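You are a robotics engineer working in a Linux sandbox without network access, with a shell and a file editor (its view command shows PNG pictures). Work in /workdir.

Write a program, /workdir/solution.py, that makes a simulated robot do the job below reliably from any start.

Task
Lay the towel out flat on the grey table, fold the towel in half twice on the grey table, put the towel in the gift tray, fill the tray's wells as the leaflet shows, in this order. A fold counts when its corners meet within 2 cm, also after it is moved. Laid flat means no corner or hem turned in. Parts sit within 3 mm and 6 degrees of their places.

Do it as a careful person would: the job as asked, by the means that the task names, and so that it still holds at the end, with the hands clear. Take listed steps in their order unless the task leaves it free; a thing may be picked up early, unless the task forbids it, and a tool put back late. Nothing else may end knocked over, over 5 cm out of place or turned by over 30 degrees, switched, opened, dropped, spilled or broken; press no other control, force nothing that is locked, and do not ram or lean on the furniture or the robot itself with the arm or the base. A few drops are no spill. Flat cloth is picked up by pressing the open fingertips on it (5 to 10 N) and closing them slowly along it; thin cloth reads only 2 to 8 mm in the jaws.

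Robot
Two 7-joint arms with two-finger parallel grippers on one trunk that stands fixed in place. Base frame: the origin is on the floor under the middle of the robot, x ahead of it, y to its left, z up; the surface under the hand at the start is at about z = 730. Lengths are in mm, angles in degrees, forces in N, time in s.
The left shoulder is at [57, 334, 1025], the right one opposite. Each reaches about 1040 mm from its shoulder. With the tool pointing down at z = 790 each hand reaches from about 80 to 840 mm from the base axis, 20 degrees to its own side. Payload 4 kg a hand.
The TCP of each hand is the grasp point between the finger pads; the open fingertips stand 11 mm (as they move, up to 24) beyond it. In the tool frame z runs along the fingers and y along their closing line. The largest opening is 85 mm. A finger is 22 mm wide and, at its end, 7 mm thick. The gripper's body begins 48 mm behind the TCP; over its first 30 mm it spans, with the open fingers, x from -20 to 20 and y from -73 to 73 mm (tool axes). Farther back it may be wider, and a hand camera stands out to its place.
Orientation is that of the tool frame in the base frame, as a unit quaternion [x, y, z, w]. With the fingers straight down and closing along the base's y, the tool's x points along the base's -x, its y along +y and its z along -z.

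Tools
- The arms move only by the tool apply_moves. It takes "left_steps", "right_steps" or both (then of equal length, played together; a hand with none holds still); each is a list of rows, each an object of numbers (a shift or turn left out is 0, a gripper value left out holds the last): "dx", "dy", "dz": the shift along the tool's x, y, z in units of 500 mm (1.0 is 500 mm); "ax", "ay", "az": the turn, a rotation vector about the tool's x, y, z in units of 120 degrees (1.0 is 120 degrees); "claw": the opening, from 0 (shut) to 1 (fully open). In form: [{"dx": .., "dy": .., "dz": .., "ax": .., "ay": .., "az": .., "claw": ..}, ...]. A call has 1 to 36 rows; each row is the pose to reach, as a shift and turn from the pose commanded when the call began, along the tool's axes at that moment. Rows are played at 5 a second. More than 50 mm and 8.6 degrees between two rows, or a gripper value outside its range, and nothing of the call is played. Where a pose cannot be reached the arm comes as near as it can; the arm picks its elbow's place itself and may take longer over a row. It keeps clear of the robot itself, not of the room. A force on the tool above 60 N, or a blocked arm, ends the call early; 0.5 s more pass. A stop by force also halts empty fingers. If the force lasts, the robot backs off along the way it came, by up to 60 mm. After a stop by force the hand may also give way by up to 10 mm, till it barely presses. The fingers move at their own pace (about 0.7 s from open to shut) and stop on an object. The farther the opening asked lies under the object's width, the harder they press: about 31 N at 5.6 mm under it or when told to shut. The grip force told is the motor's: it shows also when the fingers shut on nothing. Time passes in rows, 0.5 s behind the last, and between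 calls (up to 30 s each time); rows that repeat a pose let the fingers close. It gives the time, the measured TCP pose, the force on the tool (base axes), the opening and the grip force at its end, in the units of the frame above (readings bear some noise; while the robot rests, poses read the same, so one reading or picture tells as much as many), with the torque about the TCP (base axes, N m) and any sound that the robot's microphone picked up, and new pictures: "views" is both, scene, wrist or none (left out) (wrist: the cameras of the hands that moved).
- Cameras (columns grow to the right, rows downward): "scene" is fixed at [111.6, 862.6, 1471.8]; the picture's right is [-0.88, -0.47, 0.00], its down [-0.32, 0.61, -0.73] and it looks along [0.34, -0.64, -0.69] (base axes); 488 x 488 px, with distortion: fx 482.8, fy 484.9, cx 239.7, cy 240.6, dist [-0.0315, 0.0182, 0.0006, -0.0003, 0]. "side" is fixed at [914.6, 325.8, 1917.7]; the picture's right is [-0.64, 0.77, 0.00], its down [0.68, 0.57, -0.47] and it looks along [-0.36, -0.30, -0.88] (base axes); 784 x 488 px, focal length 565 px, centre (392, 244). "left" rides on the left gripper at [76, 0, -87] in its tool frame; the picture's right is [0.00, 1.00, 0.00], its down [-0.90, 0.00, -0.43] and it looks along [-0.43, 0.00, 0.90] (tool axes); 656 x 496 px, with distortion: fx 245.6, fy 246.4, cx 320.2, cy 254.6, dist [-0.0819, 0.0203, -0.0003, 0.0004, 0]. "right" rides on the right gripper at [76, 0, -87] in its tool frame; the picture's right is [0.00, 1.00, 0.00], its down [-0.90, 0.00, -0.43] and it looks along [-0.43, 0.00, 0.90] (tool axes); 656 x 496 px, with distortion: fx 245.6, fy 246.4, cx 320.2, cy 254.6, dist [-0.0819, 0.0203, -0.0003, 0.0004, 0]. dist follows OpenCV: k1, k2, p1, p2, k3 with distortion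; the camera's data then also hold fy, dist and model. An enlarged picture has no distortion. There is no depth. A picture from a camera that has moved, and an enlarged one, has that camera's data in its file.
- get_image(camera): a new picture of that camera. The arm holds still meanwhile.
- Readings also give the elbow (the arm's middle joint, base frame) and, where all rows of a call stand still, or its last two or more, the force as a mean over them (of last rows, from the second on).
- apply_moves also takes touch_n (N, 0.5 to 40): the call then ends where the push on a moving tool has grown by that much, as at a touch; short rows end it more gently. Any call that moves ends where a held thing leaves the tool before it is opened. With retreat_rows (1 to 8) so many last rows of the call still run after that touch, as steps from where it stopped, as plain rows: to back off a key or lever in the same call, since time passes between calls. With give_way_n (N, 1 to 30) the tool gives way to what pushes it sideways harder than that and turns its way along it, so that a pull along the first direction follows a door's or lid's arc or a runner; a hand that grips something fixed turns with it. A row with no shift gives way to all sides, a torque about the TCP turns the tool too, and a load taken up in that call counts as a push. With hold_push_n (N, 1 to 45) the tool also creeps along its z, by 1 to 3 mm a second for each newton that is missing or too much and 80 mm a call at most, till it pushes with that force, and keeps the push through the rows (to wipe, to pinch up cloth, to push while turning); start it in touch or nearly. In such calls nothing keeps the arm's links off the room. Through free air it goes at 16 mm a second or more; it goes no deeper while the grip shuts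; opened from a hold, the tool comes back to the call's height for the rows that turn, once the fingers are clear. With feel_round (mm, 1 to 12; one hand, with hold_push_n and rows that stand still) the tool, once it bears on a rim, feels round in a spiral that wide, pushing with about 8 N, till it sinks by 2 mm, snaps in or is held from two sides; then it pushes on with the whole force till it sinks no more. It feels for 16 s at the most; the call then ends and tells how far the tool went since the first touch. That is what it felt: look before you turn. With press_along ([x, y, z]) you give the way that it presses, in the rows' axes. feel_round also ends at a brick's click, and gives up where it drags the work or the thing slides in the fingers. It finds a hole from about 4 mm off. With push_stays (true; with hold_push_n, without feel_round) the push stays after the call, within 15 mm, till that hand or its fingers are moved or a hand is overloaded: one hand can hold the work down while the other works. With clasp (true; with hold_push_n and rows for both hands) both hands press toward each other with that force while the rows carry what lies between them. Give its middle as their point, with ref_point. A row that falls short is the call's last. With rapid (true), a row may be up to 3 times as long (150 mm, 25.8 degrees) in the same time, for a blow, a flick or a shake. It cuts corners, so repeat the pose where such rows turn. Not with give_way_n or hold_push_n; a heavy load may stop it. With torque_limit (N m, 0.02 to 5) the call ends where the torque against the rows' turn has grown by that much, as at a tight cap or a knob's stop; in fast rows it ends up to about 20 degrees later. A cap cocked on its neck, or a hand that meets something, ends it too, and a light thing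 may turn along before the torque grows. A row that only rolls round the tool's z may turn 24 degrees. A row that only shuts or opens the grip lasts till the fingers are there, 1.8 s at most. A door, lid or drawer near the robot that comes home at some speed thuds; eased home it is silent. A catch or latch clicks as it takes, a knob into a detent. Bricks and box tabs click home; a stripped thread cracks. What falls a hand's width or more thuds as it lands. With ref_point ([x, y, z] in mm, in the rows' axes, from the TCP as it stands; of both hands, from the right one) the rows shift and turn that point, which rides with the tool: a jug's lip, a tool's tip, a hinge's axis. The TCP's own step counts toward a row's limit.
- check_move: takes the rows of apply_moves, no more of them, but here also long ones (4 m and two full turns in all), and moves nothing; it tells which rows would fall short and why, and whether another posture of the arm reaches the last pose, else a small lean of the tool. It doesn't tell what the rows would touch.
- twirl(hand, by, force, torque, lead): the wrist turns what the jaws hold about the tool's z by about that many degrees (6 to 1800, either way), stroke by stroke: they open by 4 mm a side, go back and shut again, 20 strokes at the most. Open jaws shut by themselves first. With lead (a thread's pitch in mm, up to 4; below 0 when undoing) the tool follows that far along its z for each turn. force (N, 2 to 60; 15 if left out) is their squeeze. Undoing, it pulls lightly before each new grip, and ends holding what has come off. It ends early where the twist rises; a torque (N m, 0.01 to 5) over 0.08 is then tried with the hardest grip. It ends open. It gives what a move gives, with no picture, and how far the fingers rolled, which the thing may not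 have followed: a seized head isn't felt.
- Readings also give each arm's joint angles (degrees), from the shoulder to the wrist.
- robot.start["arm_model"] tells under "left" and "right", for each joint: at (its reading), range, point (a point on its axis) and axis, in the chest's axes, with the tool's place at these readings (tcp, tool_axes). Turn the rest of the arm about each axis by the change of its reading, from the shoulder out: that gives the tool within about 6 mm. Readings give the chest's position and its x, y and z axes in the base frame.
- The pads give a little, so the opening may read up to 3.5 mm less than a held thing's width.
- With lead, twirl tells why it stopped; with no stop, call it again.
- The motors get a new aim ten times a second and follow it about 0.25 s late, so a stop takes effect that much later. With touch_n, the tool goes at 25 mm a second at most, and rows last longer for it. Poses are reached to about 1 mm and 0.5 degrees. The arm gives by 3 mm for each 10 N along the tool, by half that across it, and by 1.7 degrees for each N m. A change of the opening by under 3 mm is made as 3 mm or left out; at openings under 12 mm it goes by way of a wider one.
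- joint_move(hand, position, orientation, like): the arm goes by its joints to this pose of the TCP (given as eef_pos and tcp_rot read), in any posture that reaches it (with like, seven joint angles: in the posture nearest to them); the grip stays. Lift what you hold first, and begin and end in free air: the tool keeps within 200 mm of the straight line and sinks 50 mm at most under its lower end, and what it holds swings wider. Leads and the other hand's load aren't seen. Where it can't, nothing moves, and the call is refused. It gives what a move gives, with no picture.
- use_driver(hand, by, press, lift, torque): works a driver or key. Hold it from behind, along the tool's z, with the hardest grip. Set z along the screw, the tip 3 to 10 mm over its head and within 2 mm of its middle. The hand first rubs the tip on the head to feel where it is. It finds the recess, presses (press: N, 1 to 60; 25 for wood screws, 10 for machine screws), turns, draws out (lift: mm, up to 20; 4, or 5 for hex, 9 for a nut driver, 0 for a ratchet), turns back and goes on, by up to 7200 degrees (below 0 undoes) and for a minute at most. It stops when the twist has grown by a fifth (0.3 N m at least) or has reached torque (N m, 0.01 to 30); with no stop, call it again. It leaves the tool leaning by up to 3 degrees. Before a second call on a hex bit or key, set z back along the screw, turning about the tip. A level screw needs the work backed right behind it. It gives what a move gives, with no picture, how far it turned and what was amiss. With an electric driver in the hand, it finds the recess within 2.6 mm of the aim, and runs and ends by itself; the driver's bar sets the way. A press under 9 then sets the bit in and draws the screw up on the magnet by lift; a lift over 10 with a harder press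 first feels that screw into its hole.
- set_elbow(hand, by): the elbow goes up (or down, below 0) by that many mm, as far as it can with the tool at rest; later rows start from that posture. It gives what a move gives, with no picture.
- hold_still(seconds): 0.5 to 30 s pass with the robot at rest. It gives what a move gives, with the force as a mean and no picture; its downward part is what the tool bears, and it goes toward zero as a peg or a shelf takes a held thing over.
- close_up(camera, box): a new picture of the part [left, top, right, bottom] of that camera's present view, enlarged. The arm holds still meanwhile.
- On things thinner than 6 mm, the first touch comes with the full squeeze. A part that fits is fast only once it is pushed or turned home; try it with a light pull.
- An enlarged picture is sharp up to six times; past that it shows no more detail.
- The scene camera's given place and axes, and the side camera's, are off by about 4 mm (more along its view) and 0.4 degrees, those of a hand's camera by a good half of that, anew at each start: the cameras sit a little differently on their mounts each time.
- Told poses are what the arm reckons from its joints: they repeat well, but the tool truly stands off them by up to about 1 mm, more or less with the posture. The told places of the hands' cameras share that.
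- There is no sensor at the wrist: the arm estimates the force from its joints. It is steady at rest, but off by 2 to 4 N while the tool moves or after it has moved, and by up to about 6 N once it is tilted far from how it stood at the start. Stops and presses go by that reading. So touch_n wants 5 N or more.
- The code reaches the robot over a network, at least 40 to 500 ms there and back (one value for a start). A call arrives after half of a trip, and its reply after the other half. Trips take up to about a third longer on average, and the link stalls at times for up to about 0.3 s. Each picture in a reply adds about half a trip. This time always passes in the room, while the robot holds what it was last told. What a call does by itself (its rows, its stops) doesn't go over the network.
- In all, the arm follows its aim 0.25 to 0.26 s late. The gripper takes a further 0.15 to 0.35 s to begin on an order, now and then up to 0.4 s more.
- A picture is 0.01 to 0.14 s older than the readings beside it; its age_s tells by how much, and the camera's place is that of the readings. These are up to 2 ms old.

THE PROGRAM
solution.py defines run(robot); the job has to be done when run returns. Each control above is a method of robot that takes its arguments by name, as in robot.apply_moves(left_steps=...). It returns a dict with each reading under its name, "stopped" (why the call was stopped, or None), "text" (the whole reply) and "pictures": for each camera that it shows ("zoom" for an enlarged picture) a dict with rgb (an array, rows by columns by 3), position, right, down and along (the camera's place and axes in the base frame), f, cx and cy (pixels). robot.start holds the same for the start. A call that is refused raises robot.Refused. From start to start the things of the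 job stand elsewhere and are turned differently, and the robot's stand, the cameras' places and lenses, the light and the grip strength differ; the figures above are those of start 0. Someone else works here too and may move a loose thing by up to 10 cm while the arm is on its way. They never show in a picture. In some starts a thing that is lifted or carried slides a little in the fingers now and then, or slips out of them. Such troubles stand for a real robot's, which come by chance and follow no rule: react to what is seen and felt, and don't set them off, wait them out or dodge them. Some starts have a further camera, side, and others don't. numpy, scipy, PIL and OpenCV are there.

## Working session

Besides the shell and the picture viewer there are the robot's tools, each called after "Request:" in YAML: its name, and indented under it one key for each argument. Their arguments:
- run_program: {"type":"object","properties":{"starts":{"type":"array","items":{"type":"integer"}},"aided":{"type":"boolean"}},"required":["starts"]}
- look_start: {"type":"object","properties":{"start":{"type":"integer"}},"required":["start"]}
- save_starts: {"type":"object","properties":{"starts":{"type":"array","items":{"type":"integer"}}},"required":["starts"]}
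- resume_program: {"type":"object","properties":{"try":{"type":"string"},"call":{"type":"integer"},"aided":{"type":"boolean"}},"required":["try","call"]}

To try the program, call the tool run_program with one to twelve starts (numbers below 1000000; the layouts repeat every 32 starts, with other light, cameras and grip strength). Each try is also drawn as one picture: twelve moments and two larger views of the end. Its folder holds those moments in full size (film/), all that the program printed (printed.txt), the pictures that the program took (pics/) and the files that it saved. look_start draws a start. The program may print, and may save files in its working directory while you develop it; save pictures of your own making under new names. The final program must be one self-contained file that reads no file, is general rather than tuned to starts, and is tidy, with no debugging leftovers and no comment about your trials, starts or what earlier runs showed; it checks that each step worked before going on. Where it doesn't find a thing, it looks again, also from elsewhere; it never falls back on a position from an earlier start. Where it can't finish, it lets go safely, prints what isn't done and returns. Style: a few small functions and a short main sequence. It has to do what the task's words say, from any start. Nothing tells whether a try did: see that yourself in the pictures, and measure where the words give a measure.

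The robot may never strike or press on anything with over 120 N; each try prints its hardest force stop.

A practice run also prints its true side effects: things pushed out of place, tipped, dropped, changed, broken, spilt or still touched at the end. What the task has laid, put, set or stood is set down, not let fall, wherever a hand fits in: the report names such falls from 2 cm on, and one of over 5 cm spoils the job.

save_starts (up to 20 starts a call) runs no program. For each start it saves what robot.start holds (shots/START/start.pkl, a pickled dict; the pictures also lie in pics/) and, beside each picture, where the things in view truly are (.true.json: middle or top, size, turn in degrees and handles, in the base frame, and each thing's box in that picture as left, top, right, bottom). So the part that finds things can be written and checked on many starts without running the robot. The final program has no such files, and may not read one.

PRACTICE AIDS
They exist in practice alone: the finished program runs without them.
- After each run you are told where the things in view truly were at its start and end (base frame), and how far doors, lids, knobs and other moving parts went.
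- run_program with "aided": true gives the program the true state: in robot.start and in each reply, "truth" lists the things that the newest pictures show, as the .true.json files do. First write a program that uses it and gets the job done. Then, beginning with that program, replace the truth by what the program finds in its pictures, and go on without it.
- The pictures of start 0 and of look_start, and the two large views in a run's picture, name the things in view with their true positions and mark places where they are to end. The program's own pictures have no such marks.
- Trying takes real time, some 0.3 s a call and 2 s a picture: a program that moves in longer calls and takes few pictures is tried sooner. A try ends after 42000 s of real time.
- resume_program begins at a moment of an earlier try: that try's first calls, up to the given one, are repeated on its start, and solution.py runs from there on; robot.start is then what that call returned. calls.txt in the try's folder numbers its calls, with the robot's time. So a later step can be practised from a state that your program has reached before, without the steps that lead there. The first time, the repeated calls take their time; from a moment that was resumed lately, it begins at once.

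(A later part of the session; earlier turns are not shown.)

```bash
cd /workdir; cat src/d_seeparts.py src/e_parts.py src/f_main.py
```

```text
# ---------------------------------------------------------------- seeing the parts

class Part:
    """A spool, block or soap bar: its middle, the bearing of its first side, and its sides with the upright one last."""

    def __init__(self, kind, xy, turn, size, threads=()):
        self.kind, self.xy, self.turn, self.size, self.threads = kind, xy, turn, size, list(threads)

    @property
    def name(self):
        return max(SPOOLS, key=self.threads.count) if self.threads else self.kind

    @property
    def stands(self):
        return self.size[2] == SIZE[self.kind][2]


def onto(cam, points, z):
    """Where points appear on a level plane."""
    rays = points - cam["position"]
    return cam["position"][:2] + rays[:, :2] * (z - cam["position"][2]) / rays[:, 2:]


def fit_block(plan, patch, kind):
    """The block, standing or lying, whose outline best covers a patch."""
    ways = heading(np.arange(0, 360, 7.5))
    ring = plan.places(outline(patch))
    extent, fits = (ring @ ways).max(0), []
    for size in {tuple(np.roll(SIZE[kind], k)) for k in range(3)}:
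        box = np.array(list(itertools.product((-.5, .5), (-.5, .5), (0, 1)))) * size

        def misfit(v):
            corners = np.column_stack([v[:2] + box[:, :2] @ turning(v[2]).T, TABLE + box[:, 2]])
            return np.append((onto(plan.cam, corners, plan.z) @ ways).max(0) + v[3] - extent, 2 * v[3])

        turn = min(range(0, 180, 6), key=lambda a: abs(misfit(np.array([*ring.mean(0), a, 0]))).sum())
        fit = optimize.least_squares(misfit, [*ring.mean(0), turn, 0], loss="soft_l1", f_scale=.5)
        fits.append((abs(fit.fun).mean() + .5 * (size != SIZE[kind]), Part(kind, fit.x[:2], fit.x[2], size)))
    return min(fits, key=lambda fit: fit[0])


def blocks_in(cam, low, high):
    plan = Plan(cam, low, high, TABLE + 22, 1.5)
    _, red, blue = tints(plan.rgb)
    colours = {"cedar": (red > .15) & (blue < 0) & (-blue < 1.3 * red), "soap": (blue > .12) & (red > .04)}
    for kind, mask in colours.items():
        for patch in blobs(morph(morph(mask & plan.seen, cv2.MORPH_CLOSE, 2), cv2.MORPH_OPEN, 1), 900):
            error, part = fit_block(plan, patch, kind)
            if error < 3:
                yield part


def colour_at(plan, places):
    red, blue = (np.median(plan.at(image, places)) for image in tints(plan.rgb)[1:])
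    return "teal" if red < -.12 else "yellow" if blue < -.5 else "cream"


def thread_of(plan, xy):
    """The colour of a standing spool's thread, if the camera sees past its flange."""
    facing = bearing(plan.cam["position"][:2] - xy)
    points = np.array([[*(xy + 12 * heading(facing + a)), TABLE + z] for a in (-30, 0, 30) for z in range(8, 36, 3)])
    places = onto(plan.cam, points, plan.z)
    places = places[length(places - xy) > 18]
    return [colour_at(plan, places)] if len(places) > 5 else []


def spools_in(cam, low, high):
    """Standing spools, known by the dark bore in their bright flange."""
    plan = Plan(cam, low, high, TABLE + SIZE["spool"][2], 2)
    bright, red, blue = tints(plan.rgb)
    smooth = cv2.GaussianBlur(bright, (0, 0), 1.5)
    ring = np.zeros((45, 45), np.uint8)
    cv2.circle(ring, (22, 22), 19, 1, 5)
    flange = cv2.erode(smooth, ring)
    depth = (flange - smooth) * (flange > -.25) * (cv2.dilate(abs(red), ring) < .2) * (cv2.dilate(blue, ring) < .15)
    for row, column in np.argwhere((depth > .28) & (depth == cv2.dilate(depth, disc(24))) & plan.seen):
        around = np.s_[max(row - 14, 0):row + 15, max(column - 14, 0):column + 15]
        weight = np.clip(flange[row, column] - depth[row, column] / 2 - smooth[around], 0, depth[row, column] / 4)
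        xy = np.average(plan.xy[around].reshape(-1, 2), axis=0, weights=weight.ravel())
        yield Part("spool", xy, 0, SIZE["spool"], thread_of(plan, xy))


def odd_patches(plan, change):
    """Part-sized patches, with their rectangles, where a plan's tints differ from the background by more than shade."""
    odd = (change[0] > .16) | (np.hypot(*change[1:]) > .14 - .2 * np.minimum(change[0], 0))
    for patch in blobs(morph(morph(odd & plan.seen, cv2.MORPH_OPEN, 1), cv2.MORPH_CLOSE, 7), 350):
        xy, sides, turn = cv2.minAreaRect(plan.xy[patch].astype(np.float32))
        if max(sides) < 90 and not (patch[[0, -1]].any() or patch[:, [0, -1]].any()):
            yield np.array(xy), turn + 90 * (sides[0] < sides[1]), sorted(sides, reverse=True)


def without_broad(maps):
    """Tints less what they have in common over a hand's width."""
    return np.array([image - cv2.resize(ndimage.median_filter(image[::5, ::5], 19, mode="reflect"), image.shape[::-1])
                     for image in maps])


def lying_spools_in(cam, low, high):
    plan = Plan(cam, low, high, TABLE + 17)
    for xy, turn, (long, short) in odd_patches(plan, without_broad(tints(plan.rgb))):
        if 43 < long < 64 and 24 < short < 40:
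            thread = colour_at(plan, xy + np.outer(range(-10, 11), heading(turn)))
            yield Part("spool", xy, turn, tuple(np.roll(SIZE["spool"], 1)), [thread])


def parts_in(cam, low, high):
    parts = [*spools_in(cam, low, high), *blocks_in(cam, low, high)]
    return parts + [p for p in lying_spools_in(cam, low, high) if all(length(p.xy - q.xy) > 24 for q in parts)]


# ---------------------------------------------------------------- handling the parts

HOLD = 17                    # how much of a part's top the fingers take for a well


def survey(hands, site, wanted):
    """The loose parts on the table, looked for from more places till the wanted ones are there."""
    found = []
    mid, end = site.right + 470, site.left + 15
    views = [(x, y) for y in (mid, site.right + 160, mid - 130) for x in (site.near + 160, site.near + 440)]
    for x, y in views:
        low, high = np.array([x - 185, y - 200]), np.array([x + 185, min(end, y + 260)])
        hand = "left" if y > -150 else "right"
        for part in parts_in(hands.look(hand, low, high, 400), low, high):
            twin = next((old for old in found if length(old.xy - part.xy) < 20), None)
            if twin:
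                twin.threads += part.threads
            elif part.xy[0] > site.near and part.xy[1] > site.right and (part.xy[0] < site.far or part.xy[1] > site.right + 340):
                found.append(part)
        names = [part.name for part in found]
        if all(names.count(name) >= wanted.count(name) for name in wanted):
            break
    return found


def grip_pose(hand, part, others):
    """The grip from above that keeps the fingers farthest from other parts."""
    easy = easy_yaw(hand, part.xy)
    if part.kind == "spool" and part.stands:
        yaws = easy + np.arange(-90, 90, 15)
    else:
        turns = (0, 90) if part.size[0] == part.size[1] else (90 * (part.size[0] < part.size[1]),)
        yaws = [nearest(part.turn + turn, easy, 180) for turn in turns]

    def placed(yaw):
        return in_reach(hand, pose(part.xy, TABLE + max(7, part.size[2] - 28), yaw), heading(yaw))

    def merit(yaw):
        fingers = [part.xy + side * 28 * heading(yaw + 90) for side in (1, -1)]
        room = min([60] + [length(other.xy - f) - max(other.size[:2]) / 2 for other in others for f in fingers])
        return min(room, 30) - abs(yaw - easy) / 20 - length(placed(yaw)[4:]) / 2

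    return placed(max(yaws, key=merit))


def look_again(hands, hand, part, above):
    """Looks at a part from a pose above it and follows it if it has moved; returns whether it is there."""
    for _ in range(4):
        hands.travel({hand: above(part)}, claw=85)
        low, high = part.xy - 70, part.xy + 70
        seen = [p for p in parts_in(hands.zoom(hand, low, high, TABLE + 25), low, high) if p.kind == part.kind]
        seen = min(seen, key=lambda p: length(p.xy - part.xy), default=None)
        if seen is None or length(seen.xy - part.xy) > 30:
            return False
        moved = length(seen.xy - part.xy)
        part.xy, part.turn, part.size = seen.xy, seen.turn, seen.size
        if moved < 12:
            return True
    return False


def grasp(hands, hand, goal, width):
    """Comes down over a part and grips it; returns whether the fingers hold something that wide."""
    hands.move({hand: [shifted(goal, z=55), shifted(goal, z=36)]}, claw=width + 22)
    if not hands.move({hand: goal}, step=12):
        hands.grip([hand], width - 8)
        if abs(hands.width(hand) - width + 1) < 4:
            return True
    let_go(hands, [hand], width + 22)
    return False


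def clearance(part, others, goal):
    """How high a part has to be lifted on its straight way to a place."""
    way = np.linspace(part.xy, goal, 40)
    return 55 if any(length(way - other.xy).min() < 42 + max(other.size[:2]) / 1.5 for other in others) else 10


def carry(hands, hand, part, others, xy, turn=None):
    """Stands a part somewhere else on the table."""
    if not look_again(hands, hand, part, lambda p: shifted(grip_pose(hand, p, others), z=90)):
        return False
    grip, width = grip_pose(hand, part, others), min(part.size[:2])
    if not grasp(hands, hand, grip, width):
        return False
    yaw = grip[3] + bearing(xy - SHOULDER[hand][:2]) - bearing(part.xy - SHOULDER[hand][:2])
    if turn is not None and not (part.kind == "spool" and part.stands):
        yaw = nearest(grip[3] + turn - part.turn, easy_yaw(hand, xy), 180)
    goal, up = pose(xy, grip[2], yaw, turning(yaw - grip[3]) @ grip[4:]), clearance(part, others, xy)
    stopped = hands.move({hand: [shifted(grip, z=10), shifted(grip, z=up), shifted(goal, z=up), shifted(goal, z=6),
                                 shifted(goal, z=.5)]}, step=30, wait=1)
    let_go(hands, [hand], width + 20)
    part.xy, part.turn = xy, part.turn + yaw - grip[3]
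    return not stopped


def lying_way(part):
    """The bearing of the side that should be upright, and the width across it."""
    k = int(part.size[1] == SIZE[part.kind][2])
    return part.turn + 90 * k, part.size[1 - k]


def stand_up(hands, part):
    """Grips a part that lies along y with the left hand leaning far over, and swings it upright."""
    if not look_again(hands, "left", part, lambda p: in_reach("left", pose(p.xy, TABLE + 120, 90))) or part.stands:
        return
    way, width = lying_way(part)
    yaw = nearest(way, 90, 180)
    if abs(yaw - 90) > 35:
        return
    grip = pose(part.xy - 5 * heading(yaw), TABLE + part.size[2] / 2, yaw, -58 * heading(yaw))
    upright = pose(part.xy, TABLE + SIZE[part.kind][2] / 2 - 6, yaw, 32 * heading(yaw))
    hands.travel({"left": shifted(grip, z=70)})
    if grasp(hands, "left", grip, width):
        if not hands.move({"left": [shifted(grip, z=22), shifted(upright, z=14)]}, wait=1):
            hands.move({"left": shifted(upright, z=-8)}, step=2, touch_n=5)
        hands.grip(["left"], width + 24)
        hands.lift(["left"], 90, step=25)


def in_the_way(site, xy):
    return xy[1] < site.right + 560 and xy[0] < site.far + 70


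def clear_room(hands, site):
    """Stands the parts aside that are where the towel is to lie."""
    parts = survey(hands, site, [name for name, _ in WELLS])
    for _ in range(12):
        part = next((p for p in parts if in_the_way(site, p.xy)), None)
        if part is None:
            return
        others = [p for p in parts if p is not part]
        places = [np.array([x, y]) for x in np.arange(site.near + 50, site.near + 560, 15)
                  for y in np.arange(site.right + 380, site.left - 45, 15)]
        places = [xy for xy in places if not in_the_way(site, xy - 20) and 290 < length(xy - SHOULDER["left"][:2]) < 700]
        xy = max(places, key=lambda xy: min([80] + [length(xy - p.xy) for p in others]) - length(xy - part.xy) / 30)
        if not carry(hands, "left", part, others, xy):
            parts = survey(hands, site, [name for name, _ in WELLS])
    raise Failed("no room was made for the towel")




# ---------------------------------------------------------------- filling the wells

def well_in_view(hands, site, k):
    """Where the right hand's camera sees a well, and how clearly."""
    xy = site.well(k)
    cam = hands.zoom("right", xy - 45, xy + 45, RIM)
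    tray, contrast = fit_wells(cam, site.tray, [k], (4, 1.5, .6))
    return xy + tray[:2] - site.tray[:2], contrast


def measure_well(hands, site, k):
    """Fixes the tray's place by a well, seen from straight above with the hand turned both ways."""
    views = []
    for yaw in (-90, -270):
        hands.travel({"right": in_reach("right", pose(site.well(k), RIM + 75, yaw))}, claw=85)
        views.append(well_in_view(hands, site, k))
    (first, second), contrasts = zip(*views)
    site.tray[:2] += (first + second) / 2 - site.well(k)
    return min(contrasts) > .3 and length(first - second) < 12


def take_centred(hands, part, lean):
    """Grips a part's top with the right hand, first crosswise so that it stands in the middle of the fingers."""
    if not (look_again(hands, "right", part, lambda p: in_reach("right", pose(p.xy, TABLE + 120, -180))) and part.stands):
        return False
    turn = 0 if part.kind == "spool" else part.turn + 90 * (part.size[0] < part.size[1])
    yaw, height = nearest(turn, -180, 180 if part.kind == "soap" else 90), TABLE + part.size[2] - HOLD
    if not grasp(hands, "right", pose(part.xy, height, yaw + 90), max(part.size[:2])):
        return False
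    hands.grip(["right"], 85)
    hands.move({"right": pose(part.xy, height, yaw, lean)})
    hands.grip(["right"], min(part.size[:2]) - 8)
    return abs(hands.width("right") - min(part.size[:2]) + 1) < 4


def insert(hands, site, k, seat):
    """Carries the held part low over the tray and pushes it into a well; returns whether it went in."""
    start, over = hands.aim["right"], shifted(seat, z=RIM - WELL_FLOOR)
    edge = pose((start[0], min(start[1], site.right + 45)), start[2] + 8, *seat[3:4], seat[4:])
    beside = shifted(over, turning(site.tray[2]) @ (-15, 55), 8)
    if hands.move({"right": [shifted(start, z=8), edge, shifted(edge, z=30), beside]}, step=25):
        return False
    if length(well_in_view(hands, site, k)[0] - seat[:2]) > 7:
        return False
    if hands.move({"right": [shifted(over, (0, 45), 8), shifted(over, z=8), shifted(over, z=4)]}, step=15, wait=1):
        return False
    hands.move({"right": shifted(seat, z=-3)}, step=3, touch_n=5)
    log('  touch', hands.measured("right", -180)[:3] - seat[:3], hands.force("right"))
    for _ in range(2):
        if hands.measured("right", -180)[2] < seat[2] + 7:
            return True
        hands.move({"right": hands.aim["right"]}, wait=1, hold_push_n=8, feel_round=3)
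        log('  felt', hands.measured("right", -180)[:3] - seat[:3], hands.now['text'][:300])
    return hands.measured("right", -180)[2] < seat[2] + 7


def put_back(hands, site, part):
    """Stands a part that the right hand still holds where it was taken."""
    if hands.width("right") > min(part.size[:2]) - 5:
        here, home = hands.aim["right"], pose(part.xy, TABLE + part.size[2] - HOLD, hands.aim["right"][3], hands.aim["right"][4:])
        hands.move({"right": [shifted(here, z=home[2] + 62 - here[2]), shifted(home, z=62), shifted(home, z=12)]}, step=30)
        hands.move({"right": shifted(home, z=-1)}, step=4, touch_n=5)
    let_go(hands, ["right"], min(part.size[:2]) + 20)


def tray_plan(hands, low):
    hands.travel({"left": in_reach("left", pose((380, max(300, low[1] + 700)), TABLE + 290, 180))})
    return Plan(hands.look("right", low, low + 400, 400), low, low + 400, RIM)


def fish_out(hands, site, before):
    """Takes a part that has fallen into or beside the tray, seen as a change since an earlier plan, to the relay."""
    plan = tray_plan(hands, before.low)
    change = np.subtract(*(tints(p.rgb, p.seen) for p in (plan, before)))
    D.fish = plan, before, change
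    for xy, turn, sides in odd_patches(plan, without_broad(change)):
        inside = site.from_tray(xy)
        if (abs(inside) < TRAY / 2).all():
            def room(yaw):
                fingers = inside + np.outer((34, -34), heading(yaw + 90 - site.tray[2]))
                return min(0, ((135, 111) - abs(fingers - BED)).min() - 6)

            on_strip = inside[1] < WELL_ROW + 25
            yaw = site.tray[2] if on_strip else max((turn, turn + 90), key=room)
            grip = pose(xy, RIM + 5 if on_strip else TRAY_FLOOR + 13, nearest(yaw, easy_yaw("right", xy), 180))
            D.fished = xy, turn, sides
            return lift_out(hands, site, in_reach("right", grip, heading(grip[3])), 60 + 10 * (yaw != turn))


def lift_out(hands, site, grip, opening):
    hands.travel({"right": shifted(grip, z=45)}, claw=opening)
    hands.move({"right": grip}, step=5, touch_n=6)
    hands.grip(["right"], 0)
    if hands.width("right") > 20:
        high, down = RIM + 55 - grip[2], pose(site.relay(), grip[2], grip[3], grip[4:])
        if not hands.move({"right": [shifted(grip, z=high), shifted(down, z=high), shifted(down, z=10)]}, step=25):
            hands.move({"right": shifted(down, z=TABLE + 2 - grip[2])}, step=3, touch_n=5)
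    let_go(hands, ["right"], opening)


def to_relay(hands, site, name, parts):
    """Brings a part of this name to the relay, upright; returns it, or None where the table needs a new look."""
    relay = site.relay()
    part = min((p for p in parts if p.name == name), key=lambda p: length(p.xy - relay), default=None)
    if part is None:
        return None
    turn = site.tray[2] if part.stands else 90 + part.turn - lying_way(part)[0]
    if length(part.xy - relay) > 25 or not part.stands and abs(nearest(turn - part.turn, 0, 180)) > 25:
        hand = "left" if length(part.xy - SHOULDER["left"][:2]) < 700 or part.xy[1] > 0 else "right"
        if not carry(hands, hand, part, [p for p in parts if p is not part], relay, turn):
            return None
    return part if part.stands else stand_up(hands, part)


def fill_well(hands, site, k, part):
    if not measure_well(hands, site, k):
        return False
    yaw = site.tray[2] - 180
    seat = in_reach("right", pose(site.well(k), WELL_FLOOR + part.size[2] - HOLD, yaw), heading(yaw))
    if take_centred(hands, part, seat[4:]) and insert(hands, site, k, seat):
        let_go(hands, ["right"], min(part.size) + 10)
        return True
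    put_back(hands, site, part)
    return False


def fill_wells(hands, site):
    names = [name for name, _ in WELLS]
    parts = survey(hands, site, names)
    for k, name in enumerate(names):
        before = tray_plan(hands, site.tray[:2] - 200)
        for _ in range(10):
            part = to_relay(hands, site, name, parts)
            if part and fill_well(hands, site, k, part):
                parts.remove(part)
                break
            parts = survey(hands, site, names[k:])
            if [p.name for p in parts].count(name) < names[k:].count(name):
                fish_out(hands, site, before)
                parts = survey(hands, site, names[k:])
            elif part:
                site.measure_tray(hands, k)
                before = tray_plan(hands, site.tray[:2] - 200)
        else:
            raise Failed(f"the wells are not filled from the {name} one on")


# ---------------------------------------------------------------- the job

def pack_towel(hands, site):
    for _ in range(3):
        if lay_flat(hands, site) and fold_twice(hands, site) and to_tray(hands, site):
            return
        shake_out(hands, site, see_towel(hands, site))
    raise Failed("the towel is not folded and in the tray, and the wells are not filled")


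def run(robot):
    hands = Hands(robot)
    site = Site(hands)
    log('site',site.tray,site.near,site.far,site.right,site.left)
    clear_room(hands, site)
    pack_towel(hands, site)
    fill_wells(hands, site)
    leaflet()
```

```bash
cd /workdir; cat dev/dbg.py dev/x7.py dev/lg.sh dev/tm.py dev/t7.py; ls runs | tail -30
```

```text
# ---- debug wrapper (never part of the final program)
import pickle, time, functools
class D: n=0; robot=None; hands=None; truth=None; t0=time.time(); tag=''; pulls=[]; folding=0
def log(*a):
    with open('log.txt','a') as f: print('%5.0f'%(D.hands.now['clock'] if D.hands else 0),*[np.round(x,1).tolist() if isinstance(x,(np.ndarray,float,np.floating)) else x for x in a],file=f)
def true(name,cam='scene'):
    r=D.robot.get_image(camera=cam); return [t for t in r.get('truth') or [] if name in t['name']]
def tcorners():
    t=[t for t in D.truth or [] if t['name']=='towel']
    return (np.array(t[0]['own_corners']),t[0]['lies_open']) if t else (None,None)
def ttowel(tag=''):
    c,o=tcorners()
    if c is not None and tag=='hang': log('  hang z',(c[:,2]-730).astype(int).tolist())
    return c
def snap(name,P=None,size=700,cam='scene'):
    if P is None: r=D.robot.get_image(camera=cam); p=r['pictures'][cam]
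    else:
        if not hasattr(D,cam): setattr(D,cam,D.robot.get_image(camera=cam)['pictures'][cam])
        c=getattr(D,cam); px=project(c,np.array(P,float)); H,W=c['rgb'].shape[:2]
        s=min(size*c['f']/((np.array(P)-c['position'])@c['along'])/2,W/2-1); sy=s*H/W
        x=np.clip(px[0],s,W-s-1);y=np.clip(px[1],sy,H-sy-1)
        r=D.robot.close_up(camera=cam,box=[int(v) for v in(x-s,y-sy,x+s,y+sy)]); p=r['pictures']['zoom']
    D.truth=r.get('truth'); D.n+=1; cv2.imwrite('s%02d_%s.jpg'%(D.n,name),p['rgb'][...,::-1]); ttowel(name)
class Spy:
    def __init__(s,r): s.r=r; s.start=r.start; s.Refused=r.Refused; s.calls=0
    def __getattr__(s,k):
        f=getattr(s.r,k)
        def g(**a):
            r=f(**a); s.calls+=1
            if r.get('truth') and r.get('pictures'): D.truth=r['truth']
            if r.get('stopped') and 'as much as was asked' not in r['stopped']: log('  STOP',r['stopped'][:130],'at',np.array(r['left_eef_pos']),np.array(r['right_eef_pos']))
            return r
        return g
def keep(kind,**k):
    D.n+=1; name='s%02d_%s'%(D.n,kind); pickle.dump(dict(k,truth=D.truth),open(name+'.pkl','wb')); return name
def wrap(name,after):
    f=globals()[name]
    def g(*a,**k):
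        r=f(*a,**k); after(r,*a,**k); return r
    globals()[name]=g
_hi=Hands.__init__
def _hinit(s,r): _hi(s,r); D.hands=s
Hands.__init__=_hinit
_pl=Hands.play
def _play(s,rows,*a):
    r=_pl(s,rows,*a)
    if r=='fell short': log('  SHORT',*[x for h in rows for x in(h[0],rows[h][-1].round().astype(int).tolist(),'at',s.aim[h][:4].round().astype(int).tolist())],s.now['text'][s.now['text'].find('short')-60:][:200].replace('\n',' '))
    return r
Hands.play=_play
def gaps():
    c,o=tcorners()
    return '' if c is None else 'open %.2f '%o+' '.join('%d%d:%d,%d'%(i,j,*(c[i]-c[j])[:2]) for i in range(4) for j in range(i+1,4) if length(c[i]-c[j])<100 and D.folding)
_ti=Towel.__init__
def _tinit(s,cam,*a,**k):
    name=keep('towel',cam=cam,args=a); _ti(s,cam,*a,**k); s.name=name
    if D.tag: return
    im=s.plan.rgb[...,::-1].copy(); cv2.polylines(im,[outline(s.mask)],True,(0,0,255))
    c=ttowel()
    for i,q in enumerate(c if c is not None else []): cv2.circle(im,tuple(int(v) for v in q[:2]-s.plan.low),4,[(255,0,255),(0,255,255),(255,0,0),(0,255,0)][i],-1)
    s.im=im; cv2.imwrite(name+'.jpg',im.transpose(1,0,2)); q=s.corners()
    log(name,'#%d'%D.robot.calls,'share %.2f'%s.share,'sides',length(q-np.roll(q,-1,0)).round().astype(int).tolist(),'blunt %d'%max(length(s.ring-p).min() for p in q),gaps())
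Towel.__init__=_tinit
_ec=exact_corners
def exact_corners(*a):
    D.tag='x'; r=_ec(*a); D.tag=''; return r
def _tips(r,t,*a):
    for q in r[0]: cv2.circle(t.im,tuple(int(v) for v in q-t.plan.low),10,(0,0,255),2)
    cv2.imwrite(t.name+'.jpg',t.im.transpose(1,0,2))
wrap('best_tips',_tips)
_fo=fold
def fold(hands,site,ends,drop,way,goal,layers):
    c,_=tcorners(); D.folding=1
    if c is not None:
        c=c[:,:2]
        if layers==1: m=[(c[0]+c[3])/2,(c[1]+c[2])/2]
        else: m=[c.mean(0)]
        log('fold',layers,'off',[round(float((e-min(m,key=lambda q:length(q-e)))@across(unit(ends[1]-ends[0]))),1) for e in ends])
    return _fo(hands,site,ends,drop,way,goal,layers)
wrap('pinch',lambda r,h,spots,*a,**k:log('  pinch',*['%s(%d,%d) lean %d w %.1f F %d'%(n[0],*spots[n][:2],length(spots[n][4:]),h.width(n),h.force(n)[2]) for n in spots]))
wrap('stretch',lambda r,h,m:(log('  stretch',*D.pulls[:1],*D.pulls[1:][-5:],'w',h.width('left'),h.width('right')),open('pulls.txt','a').write(' '.join(D.pulls)+'\n'),D.pulls.clear()))
wrap('trail',lambda r,h,s,hand:log('  trail',hand))
wrap('draw_in',lambda r,*a:log('  draw_in'))
wrap('lay_down',lambda r,h,s,e:e and log('  to edge'))
def leaflet():
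    r=D.robot.get_image(camera='scene'); t=[t for t in r.get('truth') or [] if 'leaf' in t['name']]
    if t:
        b=np.clip(t[0]['box'],0,487); cv2.imwrite('leaflet.jpg',D.robot.close_up(camera='scene',box=[int(b[0]),int((b[1]+b[3])/2-20),int(b[2]),int(b[3])])['pictures']['zoom']['rgb'][...,::-1])
_pi=parts_in
def parts_in(cam,low,high):
    name=keep('parts',cam=cam,args=(low,high)); r=_pi(cam,low,high); o=[]
    T=[t for t in D.truth or [] if any(k in t['name'] for k in('spool','cedar','soap'))]
    for p in r:
        t=min(T,key=lambda t:length(p.xy-t['centre'][:2]),default=None)
        o.append('%s%s(%d,%d)'%(p.name,'' if p.stands else '_LYING%d'%p.turn,*p.xy)+('' if t is None else '[%s %.0f]'%(t['name'][:2],length(p.xy-t['centre'][:2]))))
    log(name,' '.join(o)); return r
wrap('grasp',lambda r,h,hand,g,w:r or log('  grasp failed',hand,g,h.width(hand)))
wrap('shake_out',lambda r,*a:(log('  shake_out'),setattr(D,'folding',0)))
wrap('lies_in_tray',lambda r,*a:log('  in tray',r,np.array(D.sides)))
_wv=well_in_view
def well_in_view(h,s,k):
    z=h.zoom; got=[]; h.zoom=lambda *a:(got.append(z(*a)),got[0])[1]
    r=_wv(h,s,k); del h.zoom; name=keep('well',cam=got[0],tray=s.tray.copy(),k=k); im=got[0]['rgb'][...,::-1].copy()
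    for q in project(got[0],np.column_stack([r[0]+(well_rim(k)[0]-(WELLS[k][1],WELL_ROW))@turning(s.tray[2]).T,np.full(40,RIM)])): cv2.circle(im,tuple(int(v) for v in q),1,(255,0,0),-1)
    cv2.imwrite(name+'.jpg',im); log('  well',k,r[0],'c %.2f'%r[1]); return r
def _filled(r,h,s,k,*a):
    log('fill',k,r)
wrap('fill_well',_filled)
_mt=Site.measure_tray
def _mtr(s,*a): _mt(s,*a); log('tray',s.tray,'match %.2f contrast %.2f'%(D.match,D.contrast))
Site.measure_tray=_mtr
_un=Hands.untwist
def _unt(s):
    q={h:s.now[h+'_joint angles'] for h in BOTH}; _un(s)
    for h in BOTH:
        if q[h][1]<0 or abs(q[h][0])>110: log('  untwist',h,np.array(q[h]).astype(int).tolist(),np.array(s.now[h+'_joint angles']).astype(int).tolist())
Hands.untwist=_unt
def tpart(xy):
    t=[t for t in D.robot.get_image(camera='right').get('truth') or [] if any(k in t['name'] for k in('spool','cedar','soap'))]
    t=min(t,key=lambda t:length(xy-t['centre'][:2]),default=None); return t and (t['name'][:6],t['centre'],t['yaw'],t['tilt'])
_lo=lift_out
def lift_out(h,s,g,o):
    log('  lift_out',D.fished[0],'%d'%D.fished[1],np.array(D.fished[2]),tpart(g[:2])); _lo(h,s,g,o)
def _fish(r,*a):
    p,b,c=D.fish; name=keep('fish',after=p.cam,before=b.cam,low=p.low); im=p.rgb[...,::-1].copy()
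    for xy,t,sd in odd_patches(p,without_broad(c)): cv2.polylines(im,[cv2.boxPoints((tuple(xy-p.low),tuple(sd),t)).astype(np.int32)],True,(0,0,255))
    cv2.imwrite(name+'.jpg',im); log(name)
wrap('fish_out',_fish)
wrap('stand_up',lambda r,h,p:log('  stand_up',p.name,p.size,tpart(p.xy) or [(t['name'][:6],t['tilt']) for t in true(p.name)]))
_run=run
def run(robot):
    D.robot=Spy(robot)
    try: _run(D.robot)
    except Exception as e:
        import traceback; log("CRASH",repr(e),[(f.name,f.lineno) for f in traceback.extract_tb(e.__traceback__)][-4:])
    finally: log('END real %.0f'%(time.time()-D.t0))
def site_of(x,y):
    s=Site.__new__(Site); s.tray=np.array([x,y,0.]); s.right,s.far=y+143,x+153; s.near=x-190; s.left=y+845; s.middle=np.array([(s.near+s.far)/2,s.right+245]); return s
def run(robot):
    hands=Hands(robot); site=site_of(475,-375)
    site.measure_tray(hands,0); lies_in_tray(hands,site)
    fill_wells(hands,site); leaflet()
_ins=insert; DROPPED=set()
def insert(hands,site,k,seat):
    if k in DROPPED: return _ins(hands,site,k,seat)
    DROPPED.add(k); s=hands.aim['right']; at=site.in_tray(np.array([(10,60),(-90,40),(0,20),(30,50),(-20,-20),(20,70)][k]))
    hands.move({'right':[shifted(s,z=42),pose(at+(0,60),s[2]+42,s[3])]}); hands.move({'right':pose(at-(0,80),s[2]+42,s[3])},claw=60,step=30); hands.grip(['right'],0); return False
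#!/bin/bash
# lg.sh RUN [starts] : short log
for d in $(ls -d /workdir/runs/$1_start* | sort -t t -k3 -n); do s=${d##*start}; [ -n "$2" ] && [[ ",$2," != *",$s,"* ]] && continue; echo "== $s"; grep -v -E "${3:-_parts|^ *[0-9]+ pick}" $d/log.txt | sed -E 's/^ +//; s/  +/ /g; s/, /,/g; s/_towel #[0-9]+//; s/ lean 0//g; s/ F -?[0-9]+//g; s/share //; s/sides //' | cut -c1-230 | awk '{k=$2} k==p&&k=="SHORT"{next} {p=k; print}'; done
import sys,glob,cv2,re
from mont import mont
run,pat,scale=sys.argv[1],sys.argv[2],float(sys.argv[3]); sl=eval('slice(%s)'%sys.argv[4]) if len(sys.argv)>4 else slice(None)
R=sorted(glob.glob(f'/workdir/runs/{run}_start*'),key=lambda d:int(d.split('start')[-1]))
if len(sys.argv)>5: R=[d for d in R if d.split('start')[-1] in sys.argv[5].split(',')]
F=[sorted(glob.glob(f'{d}/s*{pat}*.jpg'),key=lambda f:int(re.search(r'/s(\d+)',f)[1]))[sl] for d in R]; n=max(map(len,F)); import numpy as np
ims=[];lab=[]
for d,f in zip(R,F):
    for i in range(n):
        ims.append(f[i] if i<len(f) else np.zeros((10,10,3),np.uint8)); lab.append(d.split('start')[-1]+' '+f[i].split('/')[-1][:-4] if i<len(f) else '')
cols=n if len(R)>1 else min(n,int(1600/610/scale))
while cols*2*610*scale<1650 and len(R)>1: cols*=2
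mont(ims,cols,scale,'/workdir/dev/m.png',lab)
import sys,glob,pickle,cv2,numpy as np
old={}; exec(''.join(open(f).read() for f in('/workdir/src/a_core.py','/workdir/src/b_site.py','/tmp/c_cloth_026.py')),old)
exec(''.join(open('/workdir/src/'+f).read() for f in('a_core.py','b_site.py','c_cloth.py')))
from mont import mont
L=[]
for f in sorted(glob.glob('/workdir/runs/%s*/s*towel.pkl'%sys.argv[1])):
    d=pickle.load(open(f,'rb'))
    try: t=Towel(d['cam'],*d['args']); o=old['Towel'](d['cam'],*d['args'])
    except Exception as e: continue
    df=cv2.GaussianBlur((t.mask^o.mask).astype(np.float32),(0,0),8); _,m,_,px=cv2.minMaxLoc(df)
    im=t.plan.rgb[...,::-1].copy(); cv2.polylines(im,[outline(o.mask)],True,(255,0,0)); cv2.polylines(im,[outline(t.mask)],True,(0,0,255))
    L.append((m,cv2.getRectSubPix(im,(130,130),tuple(map(float,px))),f.split('/')[-2].replace('_start','.')[1:]+f.split('/')[-1][:3]))
L.sort(key=lambda l:-l[0]); L=L[:32]; mont([l[1] for l in L],8,1.5,'/workdir/dev/m.png',[l[2] for l in L])
017_start2
018_start1
018_start12
018_start17
018_start19
018_start2
018_start4
019_start1
020_start1
021_start1
022_start1
023_start1
024_start1
025_start1
026_start1
026_start11
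026_start12
026_start17
026_start19
026_start2
027_start12
028_start11
028_start12
028_start17
028_start19
028_start2
028_start9
029_start17
030_start17
031_start1
```

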